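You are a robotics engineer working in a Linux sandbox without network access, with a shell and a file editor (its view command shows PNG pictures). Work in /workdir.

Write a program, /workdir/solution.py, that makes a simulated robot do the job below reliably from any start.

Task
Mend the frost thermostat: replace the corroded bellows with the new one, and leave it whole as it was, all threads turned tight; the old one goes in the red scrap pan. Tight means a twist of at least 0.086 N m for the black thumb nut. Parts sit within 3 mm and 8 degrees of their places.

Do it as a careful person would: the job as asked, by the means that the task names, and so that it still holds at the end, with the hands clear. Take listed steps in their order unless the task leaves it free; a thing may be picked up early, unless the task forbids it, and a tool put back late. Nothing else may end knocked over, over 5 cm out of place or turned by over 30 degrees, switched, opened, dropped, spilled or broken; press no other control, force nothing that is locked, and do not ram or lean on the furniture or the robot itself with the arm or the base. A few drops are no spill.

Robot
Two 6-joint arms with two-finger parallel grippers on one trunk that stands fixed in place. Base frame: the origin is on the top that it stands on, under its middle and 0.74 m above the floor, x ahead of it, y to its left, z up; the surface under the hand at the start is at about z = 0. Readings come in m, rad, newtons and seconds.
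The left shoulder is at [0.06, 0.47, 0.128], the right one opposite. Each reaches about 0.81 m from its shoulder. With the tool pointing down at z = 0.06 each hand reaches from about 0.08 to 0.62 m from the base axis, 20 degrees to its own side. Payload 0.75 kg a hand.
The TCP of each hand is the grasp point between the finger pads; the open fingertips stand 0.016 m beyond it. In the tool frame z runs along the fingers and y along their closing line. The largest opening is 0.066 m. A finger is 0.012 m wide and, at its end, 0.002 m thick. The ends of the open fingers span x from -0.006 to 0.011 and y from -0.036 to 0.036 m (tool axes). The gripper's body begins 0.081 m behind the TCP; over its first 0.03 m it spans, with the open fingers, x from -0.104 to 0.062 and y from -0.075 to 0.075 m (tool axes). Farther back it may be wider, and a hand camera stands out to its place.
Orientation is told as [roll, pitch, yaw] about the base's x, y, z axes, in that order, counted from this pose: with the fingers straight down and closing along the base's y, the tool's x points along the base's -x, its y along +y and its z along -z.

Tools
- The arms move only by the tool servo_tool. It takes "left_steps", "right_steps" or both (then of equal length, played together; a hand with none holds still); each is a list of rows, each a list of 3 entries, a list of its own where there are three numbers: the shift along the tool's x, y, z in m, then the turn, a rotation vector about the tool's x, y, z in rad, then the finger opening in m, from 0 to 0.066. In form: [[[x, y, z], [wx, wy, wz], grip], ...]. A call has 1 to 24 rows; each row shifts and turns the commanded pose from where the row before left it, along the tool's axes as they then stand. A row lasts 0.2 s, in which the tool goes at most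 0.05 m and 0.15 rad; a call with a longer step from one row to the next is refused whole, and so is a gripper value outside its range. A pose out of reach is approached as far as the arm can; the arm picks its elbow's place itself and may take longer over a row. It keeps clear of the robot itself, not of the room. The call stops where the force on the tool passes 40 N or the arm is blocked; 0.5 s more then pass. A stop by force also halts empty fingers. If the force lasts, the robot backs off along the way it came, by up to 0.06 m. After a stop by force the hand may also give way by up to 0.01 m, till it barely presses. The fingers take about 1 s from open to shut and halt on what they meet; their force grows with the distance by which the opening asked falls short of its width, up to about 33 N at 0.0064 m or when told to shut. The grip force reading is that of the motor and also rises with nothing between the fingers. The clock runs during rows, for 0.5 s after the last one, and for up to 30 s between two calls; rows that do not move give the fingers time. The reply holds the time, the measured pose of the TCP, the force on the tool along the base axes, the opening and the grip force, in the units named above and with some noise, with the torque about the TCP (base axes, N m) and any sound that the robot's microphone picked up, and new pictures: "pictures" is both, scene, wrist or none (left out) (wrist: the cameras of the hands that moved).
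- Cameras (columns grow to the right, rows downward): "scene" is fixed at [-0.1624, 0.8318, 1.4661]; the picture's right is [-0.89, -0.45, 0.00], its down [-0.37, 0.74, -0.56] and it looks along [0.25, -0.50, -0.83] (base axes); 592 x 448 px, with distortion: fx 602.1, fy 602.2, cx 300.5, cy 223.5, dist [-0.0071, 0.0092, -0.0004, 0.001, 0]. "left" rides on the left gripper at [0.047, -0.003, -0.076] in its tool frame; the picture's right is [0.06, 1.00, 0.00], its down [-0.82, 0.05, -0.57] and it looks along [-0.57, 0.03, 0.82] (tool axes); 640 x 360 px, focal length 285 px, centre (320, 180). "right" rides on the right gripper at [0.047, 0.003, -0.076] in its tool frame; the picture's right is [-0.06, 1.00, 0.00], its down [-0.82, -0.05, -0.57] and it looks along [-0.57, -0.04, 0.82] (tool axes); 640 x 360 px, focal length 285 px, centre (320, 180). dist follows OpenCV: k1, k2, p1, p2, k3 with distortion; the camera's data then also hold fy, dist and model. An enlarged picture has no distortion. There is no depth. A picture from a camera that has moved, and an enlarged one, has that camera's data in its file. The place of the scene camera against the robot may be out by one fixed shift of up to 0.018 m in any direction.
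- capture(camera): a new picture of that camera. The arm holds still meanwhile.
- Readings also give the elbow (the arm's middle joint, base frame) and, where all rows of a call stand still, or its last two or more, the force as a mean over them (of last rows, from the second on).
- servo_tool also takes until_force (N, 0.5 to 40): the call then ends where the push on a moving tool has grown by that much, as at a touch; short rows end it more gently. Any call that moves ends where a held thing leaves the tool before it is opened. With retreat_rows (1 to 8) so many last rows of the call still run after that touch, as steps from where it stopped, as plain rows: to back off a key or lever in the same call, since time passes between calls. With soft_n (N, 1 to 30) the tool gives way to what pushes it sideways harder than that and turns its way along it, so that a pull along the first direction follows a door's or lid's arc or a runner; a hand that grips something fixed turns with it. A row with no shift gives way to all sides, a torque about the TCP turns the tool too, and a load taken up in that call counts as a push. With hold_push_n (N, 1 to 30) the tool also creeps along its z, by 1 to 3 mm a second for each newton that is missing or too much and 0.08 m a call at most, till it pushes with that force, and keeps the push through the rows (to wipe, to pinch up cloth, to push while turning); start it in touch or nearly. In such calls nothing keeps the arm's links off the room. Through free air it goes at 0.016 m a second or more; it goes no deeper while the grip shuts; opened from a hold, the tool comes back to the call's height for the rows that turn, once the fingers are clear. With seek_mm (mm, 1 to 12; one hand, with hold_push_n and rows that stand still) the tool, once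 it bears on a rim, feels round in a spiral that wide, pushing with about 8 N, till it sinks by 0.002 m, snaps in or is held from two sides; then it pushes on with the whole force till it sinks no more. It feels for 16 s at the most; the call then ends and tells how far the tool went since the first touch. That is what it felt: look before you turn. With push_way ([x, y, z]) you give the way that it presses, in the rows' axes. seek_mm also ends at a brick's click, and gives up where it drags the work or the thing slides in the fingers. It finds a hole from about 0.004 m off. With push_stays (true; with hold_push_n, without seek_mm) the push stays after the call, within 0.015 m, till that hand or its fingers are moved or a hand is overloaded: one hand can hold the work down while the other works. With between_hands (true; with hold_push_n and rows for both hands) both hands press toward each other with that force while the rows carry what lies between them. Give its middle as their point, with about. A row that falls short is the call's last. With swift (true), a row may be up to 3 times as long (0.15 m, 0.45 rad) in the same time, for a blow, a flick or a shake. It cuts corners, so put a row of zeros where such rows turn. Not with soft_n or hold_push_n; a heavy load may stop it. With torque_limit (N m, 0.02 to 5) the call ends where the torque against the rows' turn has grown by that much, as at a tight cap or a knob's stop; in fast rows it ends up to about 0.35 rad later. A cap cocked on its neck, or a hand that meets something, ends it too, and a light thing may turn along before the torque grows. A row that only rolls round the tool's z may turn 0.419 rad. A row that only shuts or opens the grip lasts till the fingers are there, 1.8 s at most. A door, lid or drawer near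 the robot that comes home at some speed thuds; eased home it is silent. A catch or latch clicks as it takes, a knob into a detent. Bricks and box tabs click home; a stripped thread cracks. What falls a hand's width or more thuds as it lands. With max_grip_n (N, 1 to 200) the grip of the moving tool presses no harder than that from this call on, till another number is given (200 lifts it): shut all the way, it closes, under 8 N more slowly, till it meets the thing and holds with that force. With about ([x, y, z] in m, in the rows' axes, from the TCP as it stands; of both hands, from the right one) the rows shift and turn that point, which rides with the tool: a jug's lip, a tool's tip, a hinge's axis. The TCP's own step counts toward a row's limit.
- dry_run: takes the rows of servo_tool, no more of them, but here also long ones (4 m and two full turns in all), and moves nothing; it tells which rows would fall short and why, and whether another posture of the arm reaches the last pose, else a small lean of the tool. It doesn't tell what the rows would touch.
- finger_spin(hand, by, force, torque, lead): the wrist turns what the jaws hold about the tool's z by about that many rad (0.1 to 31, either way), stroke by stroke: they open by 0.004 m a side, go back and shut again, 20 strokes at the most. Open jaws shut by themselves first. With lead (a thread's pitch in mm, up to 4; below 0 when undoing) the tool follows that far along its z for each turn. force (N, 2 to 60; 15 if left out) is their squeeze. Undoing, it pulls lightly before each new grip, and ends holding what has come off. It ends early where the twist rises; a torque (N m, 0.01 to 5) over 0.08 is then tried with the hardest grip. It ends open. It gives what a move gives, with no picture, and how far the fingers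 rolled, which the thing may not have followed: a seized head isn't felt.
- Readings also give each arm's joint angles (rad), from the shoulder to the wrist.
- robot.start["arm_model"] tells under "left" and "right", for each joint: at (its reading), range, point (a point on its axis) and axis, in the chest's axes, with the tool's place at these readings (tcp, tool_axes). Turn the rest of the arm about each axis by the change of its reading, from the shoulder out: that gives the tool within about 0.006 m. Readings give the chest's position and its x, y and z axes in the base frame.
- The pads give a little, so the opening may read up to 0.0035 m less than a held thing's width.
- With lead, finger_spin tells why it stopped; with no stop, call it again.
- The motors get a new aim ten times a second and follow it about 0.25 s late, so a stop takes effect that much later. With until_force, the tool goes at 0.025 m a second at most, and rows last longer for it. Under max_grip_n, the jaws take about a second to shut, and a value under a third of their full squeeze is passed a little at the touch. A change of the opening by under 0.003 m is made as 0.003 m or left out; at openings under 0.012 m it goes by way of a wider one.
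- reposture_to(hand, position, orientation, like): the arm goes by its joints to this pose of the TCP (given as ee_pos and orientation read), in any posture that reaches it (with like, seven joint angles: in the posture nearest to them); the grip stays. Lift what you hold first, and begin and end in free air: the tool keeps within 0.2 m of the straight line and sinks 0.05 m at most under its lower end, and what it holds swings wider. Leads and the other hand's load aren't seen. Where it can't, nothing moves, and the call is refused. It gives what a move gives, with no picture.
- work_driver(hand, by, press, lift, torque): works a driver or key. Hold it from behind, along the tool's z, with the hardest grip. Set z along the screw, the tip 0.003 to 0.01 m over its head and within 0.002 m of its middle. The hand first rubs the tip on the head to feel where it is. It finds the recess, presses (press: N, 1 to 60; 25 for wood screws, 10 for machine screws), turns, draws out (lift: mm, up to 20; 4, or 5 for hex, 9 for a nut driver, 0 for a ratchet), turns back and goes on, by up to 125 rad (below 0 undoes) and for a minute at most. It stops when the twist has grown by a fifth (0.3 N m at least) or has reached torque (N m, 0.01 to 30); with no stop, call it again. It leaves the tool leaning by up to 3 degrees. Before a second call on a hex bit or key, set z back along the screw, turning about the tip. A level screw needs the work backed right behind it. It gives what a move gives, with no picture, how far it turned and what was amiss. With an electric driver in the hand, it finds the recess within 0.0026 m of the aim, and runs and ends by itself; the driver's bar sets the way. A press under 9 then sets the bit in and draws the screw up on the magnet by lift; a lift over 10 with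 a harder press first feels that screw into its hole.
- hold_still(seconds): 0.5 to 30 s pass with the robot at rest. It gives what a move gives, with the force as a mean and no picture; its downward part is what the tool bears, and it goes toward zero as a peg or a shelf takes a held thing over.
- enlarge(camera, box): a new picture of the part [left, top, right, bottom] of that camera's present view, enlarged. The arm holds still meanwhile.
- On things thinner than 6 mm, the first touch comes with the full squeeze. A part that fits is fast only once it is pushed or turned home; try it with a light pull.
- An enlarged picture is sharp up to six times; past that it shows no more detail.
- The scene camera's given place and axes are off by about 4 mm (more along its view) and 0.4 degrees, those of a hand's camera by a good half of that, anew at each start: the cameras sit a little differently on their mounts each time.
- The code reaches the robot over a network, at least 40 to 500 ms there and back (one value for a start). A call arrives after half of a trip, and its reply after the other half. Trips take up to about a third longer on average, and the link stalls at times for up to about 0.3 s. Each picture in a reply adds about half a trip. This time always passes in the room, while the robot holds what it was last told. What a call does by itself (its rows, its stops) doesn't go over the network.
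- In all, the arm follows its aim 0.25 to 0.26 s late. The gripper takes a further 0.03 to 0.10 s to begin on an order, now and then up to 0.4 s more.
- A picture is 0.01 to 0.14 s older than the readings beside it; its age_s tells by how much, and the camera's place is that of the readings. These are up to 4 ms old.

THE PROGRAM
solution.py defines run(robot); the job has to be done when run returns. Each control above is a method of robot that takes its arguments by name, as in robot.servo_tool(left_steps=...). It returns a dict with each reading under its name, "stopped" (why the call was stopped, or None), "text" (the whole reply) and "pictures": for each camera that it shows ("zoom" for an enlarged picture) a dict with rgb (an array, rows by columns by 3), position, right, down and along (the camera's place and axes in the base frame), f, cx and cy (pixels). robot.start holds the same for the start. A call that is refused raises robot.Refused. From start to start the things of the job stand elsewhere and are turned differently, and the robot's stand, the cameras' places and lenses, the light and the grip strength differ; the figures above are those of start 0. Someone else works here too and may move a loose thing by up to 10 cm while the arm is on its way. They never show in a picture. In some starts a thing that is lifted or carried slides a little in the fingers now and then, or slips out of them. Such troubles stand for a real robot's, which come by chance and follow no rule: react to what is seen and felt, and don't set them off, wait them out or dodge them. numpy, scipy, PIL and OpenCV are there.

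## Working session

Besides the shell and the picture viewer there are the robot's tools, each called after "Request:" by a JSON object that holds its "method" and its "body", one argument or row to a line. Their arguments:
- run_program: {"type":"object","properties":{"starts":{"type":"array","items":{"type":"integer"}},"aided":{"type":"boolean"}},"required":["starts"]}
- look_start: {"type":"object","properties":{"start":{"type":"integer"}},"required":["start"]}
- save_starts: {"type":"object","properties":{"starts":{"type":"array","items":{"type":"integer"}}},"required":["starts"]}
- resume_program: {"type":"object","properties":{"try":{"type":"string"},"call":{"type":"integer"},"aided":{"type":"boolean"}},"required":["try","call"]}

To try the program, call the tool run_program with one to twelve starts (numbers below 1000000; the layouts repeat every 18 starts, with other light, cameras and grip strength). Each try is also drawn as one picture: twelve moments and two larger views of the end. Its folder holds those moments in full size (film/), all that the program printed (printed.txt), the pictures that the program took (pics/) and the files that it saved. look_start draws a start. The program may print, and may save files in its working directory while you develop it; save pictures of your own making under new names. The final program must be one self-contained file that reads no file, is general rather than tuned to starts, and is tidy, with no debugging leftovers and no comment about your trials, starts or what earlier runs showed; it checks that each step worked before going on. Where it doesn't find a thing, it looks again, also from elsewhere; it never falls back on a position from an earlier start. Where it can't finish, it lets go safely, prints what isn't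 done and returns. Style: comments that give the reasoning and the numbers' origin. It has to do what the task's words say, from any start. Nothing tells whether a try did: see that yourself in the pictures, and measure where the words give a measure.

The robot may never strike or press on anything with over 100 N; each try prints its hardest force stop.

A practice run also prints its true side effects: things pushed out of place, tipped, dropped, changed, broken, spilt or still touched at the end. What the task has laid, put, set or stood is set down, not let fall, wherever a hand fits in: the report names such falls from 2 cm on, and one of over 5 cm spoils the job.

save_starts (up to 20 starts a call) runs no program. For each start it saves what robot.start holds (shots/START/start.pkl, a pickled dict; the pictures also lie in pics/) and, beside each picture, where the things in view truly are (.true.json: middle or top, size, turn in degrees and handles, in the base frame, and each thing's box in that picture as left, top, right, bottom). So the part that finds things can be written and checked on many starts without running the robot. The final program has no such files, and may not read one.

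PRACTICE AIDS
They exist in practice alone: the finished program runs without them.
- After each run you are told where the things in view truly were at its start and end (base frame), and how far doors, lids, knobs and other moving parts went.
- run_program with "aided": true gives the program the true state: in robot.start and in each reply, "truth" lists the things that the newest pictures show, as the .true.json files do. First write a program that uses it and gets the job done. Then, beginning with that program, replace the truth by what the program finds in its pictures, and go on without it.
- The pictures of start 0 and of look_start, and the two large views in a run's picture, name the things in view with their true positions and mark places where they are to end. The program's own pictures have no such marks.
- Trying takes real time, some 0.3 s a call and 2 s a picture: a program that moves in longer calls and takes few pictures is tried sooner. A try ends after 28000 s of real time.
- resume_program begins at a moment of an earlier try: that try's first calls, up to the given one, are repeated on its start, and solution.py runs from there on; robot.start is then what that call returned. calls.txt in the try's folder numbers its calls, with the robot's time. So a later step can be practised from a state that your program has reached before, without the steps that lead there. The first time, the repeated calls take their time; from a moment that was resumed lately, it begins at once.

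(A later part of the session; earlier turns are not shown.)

View /tmp/m.jpg

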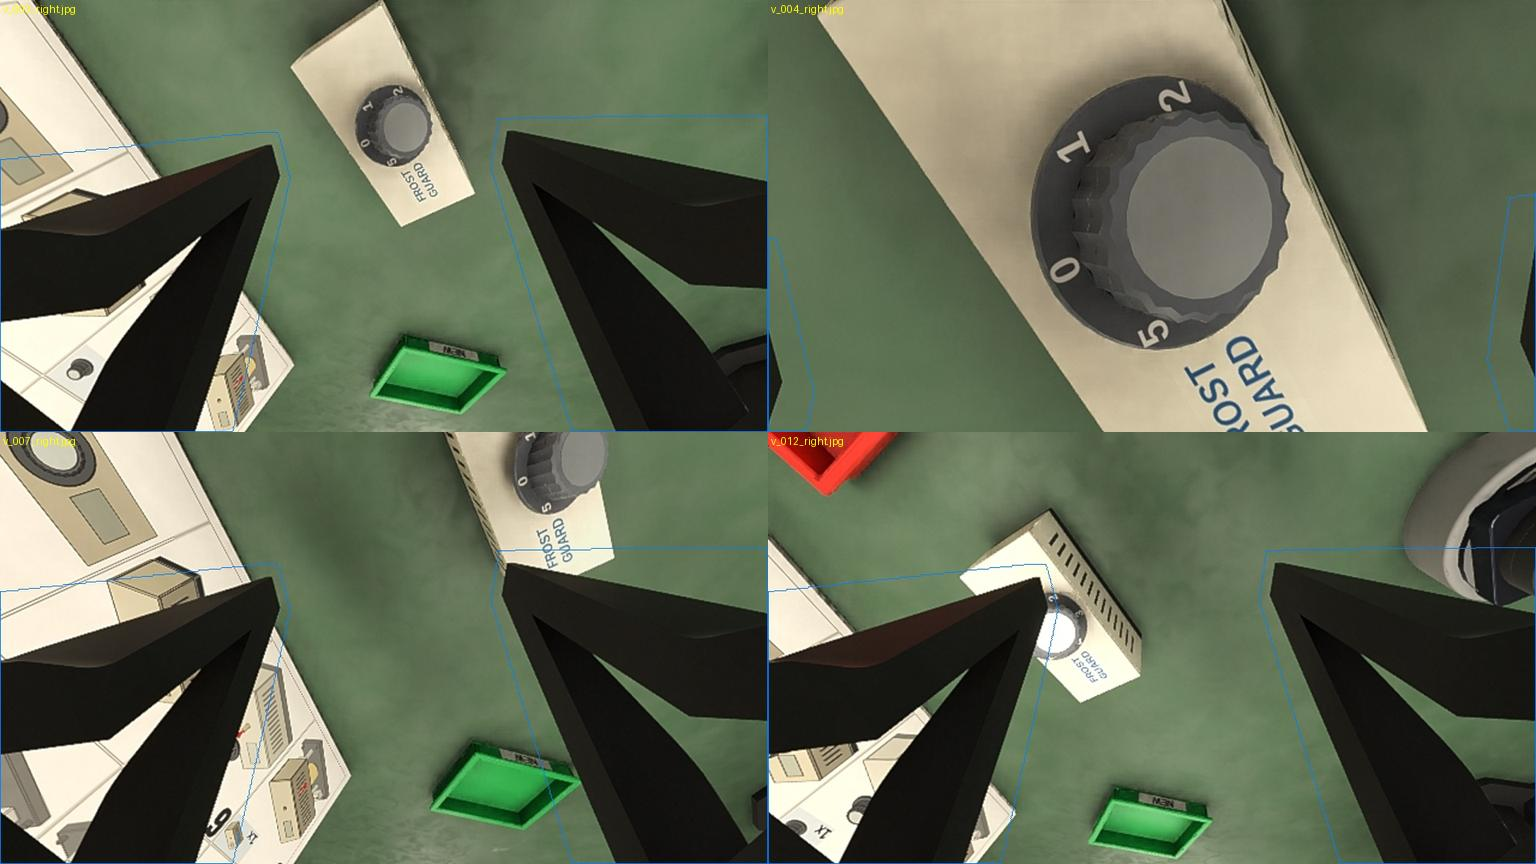

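```bash
cd /workdir; ls; ls src dev | head -100; cat /tmp/x.py; wc -l src/*.py
```

```text
__pycache__
dev
pics
runs
shots
solution.py
src
start0
dev:
b.sh
brief.sh
bundle.py
cal.pkl
cal.py
cal2.py
cal3.py
cal4.py
crop.py
dial1.py
dial2.py
dims.py
drift.py
drop.py
e1.py
e10.py
e11.py
e12.py
e13.py
e14.py
e15.py
e16.py
e17.py
e18.py
e19.py
e2.py
e20.py
e3.py
e4.py
e5.py
e6.py
e7.py
e8.py
e9.py
f1.py
fliptest.py
h.py
holdtest.py
holdtest2.py
hook.py
i1.py
i2.py
i3.py
i4.py
i5.py
inserr.py
kall.sh
kin.py
kin_extra.py
knobseq.py
lay.py
lib.py
lift1.py
loctest.py
m0.py
mk.sh
mkstate.py
mont.py
nt.py
nutlog.py
plot.py
r1.py
r2.py
replay.py
s1.py
shares.py
show.sh
src_052
src_053
src_054
src_059
src_060
src_062
src_063
src_064
src_old
src_pre_ctx8
st.py
stress.py
sub.py
sv.py
sv2.py
t1.py
t2.py
t3.py
tones.py
v0.py
v1.py
why.py
x0.py
x1.py

src:
00_geometry.py
10_arm.py
20_vision.py
25_parts.py
30_world.py
40_plan.py
RESUME, FIRST, LAST = ("064_start322", "p155"), 4, 4


def extra(job):
    job.put(job.knob, None, job.knob.T, STANDING); job.lost = [job.knob]; job.silent.add(job.knob)
    job.recover()
    tl(job); print(job.knob.T[:3, 3] / MM, tilt_of(job.knob.T) / DEG, job.knob.parent, job.lost)
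    for what, step in job.steps()[15:]:
        print("STEP", what); job.attempt(step)
    job.attempt(job.stand_down)
    96 src/00_geometry.py
   266 src/10_arm.py
   330 src/20_vision.py
    38 src/25_parts.py
   280 src/30_world.py
   212 src/40_plan.py
    42 src/45_dial.py
   301 src/50_skills.py
   567 src/60_job.py
  2132 total
```

```bash
cd /workdir; cat src/00_geometry.py src/10_arm.py
```

```text
import re
from collections import namedtuple
from contextlib import suppress
from copy import copy
from functools import cached_property
from itertools import product

import cv2
import numpy as np
from scipy.linalg import block_diag
from scipy.ndimage import minimum_filter, white_tophat
from scipy.spatial.distance import cdist
from scipy.spatial.transform import Rotation

MM = 0.001
DEG = np.pi / 180
CUBE = np.array([(x, y, z) for x in (-1, 1) for y in (-1, 1) for z in (-1, 1)])


# ---------------------------------------------------------------- poses (4 x 4, metres)

def pose(R=None, p=(0, 0, 0)):
    T = np.eye(4)
    if R is not None:
        T[:3, :3] = R
    T[:3, 3] = p
    return T


def inv(T):
    return pose(T[:3, :3].T, -T[:3, :3].T @ T[:3, 3])


def rot(v):
    return cv2.Rodrigues(np.asarray(v, float))[0]


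def rotvec(R):
    return Rotation.from_matrix(R).as_rotvec()


def apply(T, points):
    return np.asarray(points) @ T[:3, :3].T + T[:3, 3]


def flat(x, y, yaw=0.0, z=0.0):
    """The pose of something that stands upright."""
    return pose(rot([0, 0, yaw]), (x, y, z))


def shift(x=0.0, y=0.0, z=0.0):
    """A shift given in millimetres."""
    return pose(None, (x * MM, y * MM, z * MM))


def raised(T, mm):
    return shift(z=mm) @ T


def yaw_of(T):
    return np.arctan2(T[1, 0], T[0, 0])


def tilt_of(T):
    return np.arccos(np.clip(T[2, 2], -1, 1))


def wrap(angle, period=2 * np.pi):
    return (angle + period / 2) % period - period / 2


def gap(A, B):
    """The shift and the turn (base axes) that lead from pose A to pose B."""
    return np.r_[B[:3, 3] - A[:3, 3], rotvec(B[:3, :3] @ A[:3, :3].T)]


def moved(T, step):
    return pose(rot(step[3:]) @ T[:3, :3], T[:3, 3] + step[:3])


def adjoint(T):
    """Takes a small shift and turn along the axes of T to the axes that T is given in."""
    R = T[:3, :3]
    return np.block([[R, np.cross(np.eye(3), T[:3, 3]) @ R], [0 * R, R]])


def norm(v):
    return float(np.linalg.norm(v))


class Trouble(Exception):
    """A step has not worked."""


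class Hidden(Trouble):
    """A part is out of sight or out of reach where it has fallen."""


# ---------------------------------------------------------------- the arms

FINGERS_DOWN = np.diag([-1.0, 1.0, -1.0])
JOINTS = [0, 1, 3, 4, 5, 6]          # the third of the seven listed joints does not move
OPEN = 0.066
# A joint is a spring towards its aim. It slips once it lags by more than BAND, and creeps inside
# that band with the time constant CREEP. All three were measured with slow ramps and steps.
STIFFNESS = np.array([70.0, 220.0, 400.0, 20.0, 60.0, 10.0])            # N m / rad
BAND = np.array([0.25, 1.08, 0.57, 0.18, 0.43, 0.35]) * DEG
CREEP = np.array([13.0, 28.0, 8.5, 30.0, 18.0, 12.0])                   # s
SAG = np.array([0.0, -0.6, 0.0, 0.15, 0.0, 0.0]) * DEG                  # aim - angle of a joint at ease
ROW, STILL = 0.2, (np.zeros(3), np.zeros(3))                            # s; a row that does not move
STRETCH = 0.598          # shoulder to wrist; 0.606 is the straight arm


class Kinematics:
    def __init__(self, model, chest):
        self.at = np.array(model["at"])[JOINTS]
        self.limits = np.array(model["range"])[JOINTS]
        self.points = apply(chest, np.array(model["point"])[JOINTS])
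        axes = np.array(model["axis"])[JOINTS] @ chest[:3, :3].T
        self.axes = axes / np.linalg.norm(axes, axis=1)[:, None]
        self.tool = chest @ pose(Rotation.from_matrix(np.array(model["tool_axes"]).T).as_matrix(), model["tcp"])
        self.roll_sign = np.sign(self.axes[5] @ self.tool[:3, 2])

    def chain(self, q):
        """The tool's pose, and a point on each joint's axis with that axis."""
        R, p, points, axes = np.eye(3), np.zeros(3), [], []
        for axis, point, turn in zip(self.axes, self.points, q - self.at):
            here = R @ point + p
            points.append(here)
            axes.append(R @ axis)
            R = R @ rot(axis * turn)
            p = here - R @ point
        return pose(R, p) @ self.tool, np.array(points), np.array(axes)

    def forward(self, q):
        return self.chain(q)[0]

    def jacobian(self, q):
        T, points, axes = self.chain(q)
        return T, np.c_[np.cross(axes, T[:3, 3] - points), axes].T

    def inverse(self, T, q):
        for _ in range(30):
            now, J = self.jacobian(q)
            error = gap(now, T)
            if np.abs(error).max() < 1e-6:
                break
            step = np.linalg.solve(J.T @ J + 1e-7 * np.eye(6), J.T @ error)
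            q = q + step * min(1.0, 0.3 / (np.abs(step).max() + 1e-12))
        return q

    def to_wrist(self, T):
        """From the shoulder to the wrist's middle, with the tool at T."""
        return apply(T @ inv(self.tool), self.points[4]) - self.points[1]

    def solve(self, T):
        """The angles for pose T with the elbow up and the wrist not flipped over."""
        way, way_at_start = self.to_wrist(T), self.to_wrist(self.tool)
        waist = self.at[0] + self.axes[0, 2] * wrap(np.arctan2(way[1], way[0]) - np.arctan2(way_at_start[1], way_at_start[0]))
        q = np.array([waist, 0.2, 1.3, 0.0, 1.3, 0.0])
        q[5] = self.roll_sign * yaw_of(inv(self.forward(q)) @ T)
        q = self.inverse(T, q)
        return np.r_[q[:5], wrap(q[5])]


class Arm:
    """One arm: steers the soft, sticky joints to where the hand should truly be."""

    def __init__(self, robot, name, start, model):
        self.robot, self.name, self.other = robot, name, None
        self.kin = Kinematics(model, pose(np.array(start["chest axes"]).T, start["chest position"]))
        self.offset = np.zeros(6)        # true joint angles minus the read ones, learnt from the pictures
        self.opening, self.told_opening, self.hold, self.heard = OPEN, OPEN, None, ""
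        self.read(start)
        self.ease, self.seen_at, self.astray = SAG, self.q, True
        self.aim_here()

    def aim_here(self):
        """The commanded pose is now the measured one. Any more ease than posture explains had made up for a wrong aim."""
        self.aim, self.ease_doubt = self.q, np.full(6, (0.5 * DEG) ** 2)
        self.ease = np.clip(self.ease, SAG - 0.6 * DEG, SAG + 0.6 * DEG)

    def read(self, reply):
        name = self.name
        told = pose(Rotation.from_euler("xyz", reply[name + "_orientation"]).as_matrix() @ FINGERS_DOWN,
                    reply[name + "_ee_pos"])
        # Angles are told in steps of 0.1 degrees, the place in steps of 0.1 mm: weigh them so.
        q = np.array(reply[name + "_joint angles"])[JOINTS]
        T, J = self.kin.jacobian(q)
        weight = np.r_[np.full(3, 1 / 0.04e-3), np.full(3, 1 / (0.035 * DEG))]
        A = J * weight[:, None]
        self.q = q + np.linalg.solve(A.T @ A + np.eye(6) / (0.04 * DEG) ** 2, A.T @ (weight * gap(T, told)))
        self.time = reply["t"]
        self.width = reply[name + "_gripper_width"]
        self.force = np.array(reply[name + "_contact_force"])
        self.torque = np.array(reply[name + "_torque"])

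    @property
    def T(self):
        """The true pose of the hand, as far as it is known."""
        return self.kin.forward(self.q + self.offset)

    @property
    def roll_angle(self):
        """The last joint's angle, counted clockwise as seen from above a hand that points down."""
        return self.kin.roll_sign * self.q[5]

    def correct(self, error):
        self.offset = self.offset + error

    def angles_for(self, T, near=None):
        return self.kin.inverse(T, (self.q if near is None else near) + self.offset) - self.offset

    def reach(self, T):
        """The angles for pose T, or None where the arm cannot work well: stretched, at a limit, or with a straight wrist."""
        if not 0.2 < norm(self.kin.to_wrist(T)) < STRETCH:
            return None
        q = self.kin.solve(T) - self.offset
        inside = (np.abs(q - self.kin.limits.mean(1)) < np.ptp(self.kin.limits, axis=1) / 2 - 0.1).all()
        return q if inside and q[4] > 0.4 and abs(q[3]) < 1.4 else None

    def play(self, steps, aims, **options):
        """One call with these steps, which take the joints' aim through aims. Returns why it ended early, if it did."""
        # A row that only works the fingers lasts till they are there; they go first, so that they drag nothing along.
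        fingers = int(self.opening != self.told_opening)
        steps, aims = [STILL] * fingers + steps, [self.aim] * (1 + fingers) + aims
        rows = [[np.asarray(move).tolist(), np.asarray(turn).tolist(), float(self.opening)] for move, turn in steps]
        reply = self.robot.servo_tool(**{self.name + "_steps": rows}, **options)
        self.read(reply)
        self.other.read(reply)
        self.heard += " ".join(line for line in reply["text"].split("\n") if line.startswith("heard"))
        self.told_opening = self.opening
        # A row that would lead into the robot itself is left out, and is the call's last.
        short = re.search(r"as far as the arm can: row (\d+)", reply["text"])
        self.aim = aims[int(short[1]) - 1 if short else -1]
        self.astray |= bool(short)
        # A stop makes the measured pose the commanded one, for both arms; they may have moved on before it is read.
        for arm in (self, self.other) if reply["stopped"] else ():
            arm.aim_here()
            arm.astray = True
        if "left the tool" in str(reply["stopped"]):
            raise Trouble("something has slipped from the %s hand" % self.name)
        return reply["stopped"] or short and "out of reach"

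    def resync(self):
        """Rows are steps from a commanded pose that is never told. In free air, this makes it known again."""
        self.astray, T = False, self.kin.forward(self.q)
        with suppress(self.robot.Refused):
            reply = self.robot.reposture_to(hand=self.name, position=T[:3, 3].tolist(), like=np.insert(self.q, 2, 0).tolist(),
                                            orientation=Rotation.from_matrix(T[:3, :3] @ FINGERS_DOWN).as_euler("xyz").tolist())
            self.aim_here()
            self.read(reply)

    def send(self, aims, free=True, **options):
        """Play one row for each set of joint aims. In free air, learn from the outcome where the joints are at ease."""
        for first in range(0, len(aims), 23):
            part, q, time = [self.aim] + aims[first:first + 23], self.q, self.time
            poses = [self.kin.forward(aim) for aim in part]
            steps = [inv(A) @ B for A, B in zip(poses, poses[1:])]
            stopped = self.play([(D[:3, 3], rotvec(D[:3, :3])) for D in steps], part[1:], **options)
            if stopped:
                return stopped
            if free:
                self.learn_ease(q, part, self.time - time)
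        return None

    def learn_ease(self, q, aims, duration):
        def outcome(ease):
            angle = q
            spans = [max(duration - ROW * len(aims) - 0.1, 0.0)] + [ROW] * (len(aims) - 2) + [0.5]
            for aim, span in zip(aims, spans):
                lag = np.clip(aim - ease - angle, -BAND, BAND)
                angle = aim - ease - lag * np.exp(-span / CREEP)
            return angle
        probe = np.sqrt(self.ease_doubt)
        slope = (outcome(self.ease + probe) - outcome(self.ease - probe)) / (2 * probe)
        self.ease_doubt = self.ease_doubt + (0.02 * DEG) ** 2 + min(0.3 * norm(self.q - q), 0.2) * (1.0 * DEG) ** 2
        noise = (0.04 * DEG) ** 2 + (0.12 * DEG * slope) ** 2
        gain = self.ease_doubt * slope / (self.ease_doubt * slope ** 2 + noise)
        surprise = np.clip(self.q - outcome(self.ease), -1.5 * DEG, 1.5 * DEG)      # more means that something was in the way
        self.ease = np.clip(self.ease + gain * surprise, SAG - 1.5 * DEG, SAG + 1.5 * DEG)
        self.ease_doubt = self.ease_doubt * (1 - gain * slope)

    def ramp(self, start, end, speed=0.1):
        """Joint aims, one a row, that lead evenly from start to end within the limits of a row."""
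        way = [self.kin.forward(q) for q in np.linspace(start, end, 6)]
        step = 5 * np.array([gap(A, B) for A, B in zip(way, way[1:])])
        count = max(np.linalg.norm(step[:, :3], axis=1).max() / (speed * ROW), np.linalg.norm(step[:, 3:], axis=1).max() / 0.135,
                    np.abs(end - start)[:5].max() / 0.1, 1)
        return list(np.linspace(start, end, int(np.ceil(count)) + 1)[1:])

    def stride(self, *targets, speed=0.1, dwell=4, **options):
        """Take the joints through these sets of angles."""
        aims, here = [self.aim], self.q
        for target in np.clip(targets, *(self.kin.limits + [0.04, -0.04]).T):
            change = target - here
            # Lead by most of the friction band for a real move; a tiny one is left to the creep, which
            # cannot overshoot. The shoulder hardly creeps, so it is led sooner.
            lead = np.sign(change) * np.minimum(np.abs(change) * [2, 8, 2, 2, 2, 2], [0.7, 0.88, 0.7, 0.7, 0.7, 0.7] * BAND)
            first, last = here + self.ease + lead, target + self.ease + lead
            leg = self.ramp(first, last, speed)
            aims += self.ramp(aims[-1], first) + leg if len(leg) > 1 else self.ramp(aims[-1], last)
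            here = target
        return self.send(aims[1:] + aims[-1:] * dwell, **options)

    def roll(self, angle, step=0.35, **options):
        """Turn about the tool's z alone; such rows may be longer. Clockwise from above is positive."""
        count = max(int(np.ceil(abs(angle) / step)), 1)
        aims = list(np.linspace(self.aim, self.aim + np.eye(6)[5] * self.kin.roll_sign * angle, count + 1)[1:])
        return self.play([(np.zeros(3), [0, 0, angle / count])] * count + [STILL], aims + aims[-1:], **options)

    def nudge(self, T, **options):
        """A small move, made by the wrist where a slight lean allows it: the wrist sticks least."""
        error = gap(self.T, T)
        lean = norm(error[3:])
        error[3:] *= max(0.0, 1 - 0.3 * DEG / (lean + 1e-9))
        if norm(error[:3]) > 4 * MM or lean > 1.2 * DEG:
            return self.stride(self.angles_for(T), **options)
        weight = np.array([1, 1, 0.5, 0.04, 0.04, 0.08])
        A = self.kin.jacobian(self.q + self.offset)[1] * weight[:, None]
        reluctance = np.diag([0.1, 0.01, 0.15, 0.03, 0.03, 0.01]) ** 2
        return self.stride(self.q + np.linalg.solve(A.T @ A + reluctance, A.T @ (weight * error)), **options)

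    def settle(self, T, within=0.5, tries=6, **options):
        """Bring the hand to pose T, to within so many mm sideways."""
        for _ in range(tries):
            error = gap(self.T, T)
            if norm(error[:2]) < within * MM and abs(error[2]) < (within + 0.4) * MM and norm(error[3:]) < 1.2 * DEG:
                return True
            self.nudge(T, **options)
        return False

    def come_down(self, T, within):
        """Arrive at pose T from above, so that the joints have taken up their slack and will go on straight."""
        aim = T
        for _ in range(4):
            self.stride(self.angles_for(raised(aim, 8)), self.angles_for(aim), speed=0.03, dwell=0, free=False)
            error = gap(self.T, T)
            print("      come_down", error[:3] / MM, error[3:] / DEG)  # DEV
            if norm(error[:2]) < within * MM and abs(error[2]) < 2 * MM and norm(error[3:]) < 0.8 * DEG:
                return
            aim = moved(aim, 0.6 * error)

    def go_on(self, mm):
        """Go on downwards by so many mm."""
        start = self.T
        aims = [self.aim + self.angles_for(raised(start, -part)) - self.q for part in np.linspace(0, mm, 2 + int(mm / 4))[1:]]
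        return self.send(aims + aims[-1:], free=False)

    def loaded(self, q, force):
        """The aims with which the hand, held at angles q, exerts this force (base axes)."""
        torque = self.kin.jacobian(q)[1][:3].T @ force
        spring = torque / STIFFNESS
        return q + self.ease + spring + np.clip(3 * spring, -0.85 * BAND, 0.85 * BAND)

    def push(self, force, q=None, speed=0.02):
        aim = self.loaded(self.q if q is None else q, np.asarray(force, float))
        return self.send(self.ramp(self.aim, aim, speed) + [aim] * 2, free=False)

    def grip(self, opening, **options):
        self.opening = opening
        return self.send([self.aim] * 2, free=False, **options)
```

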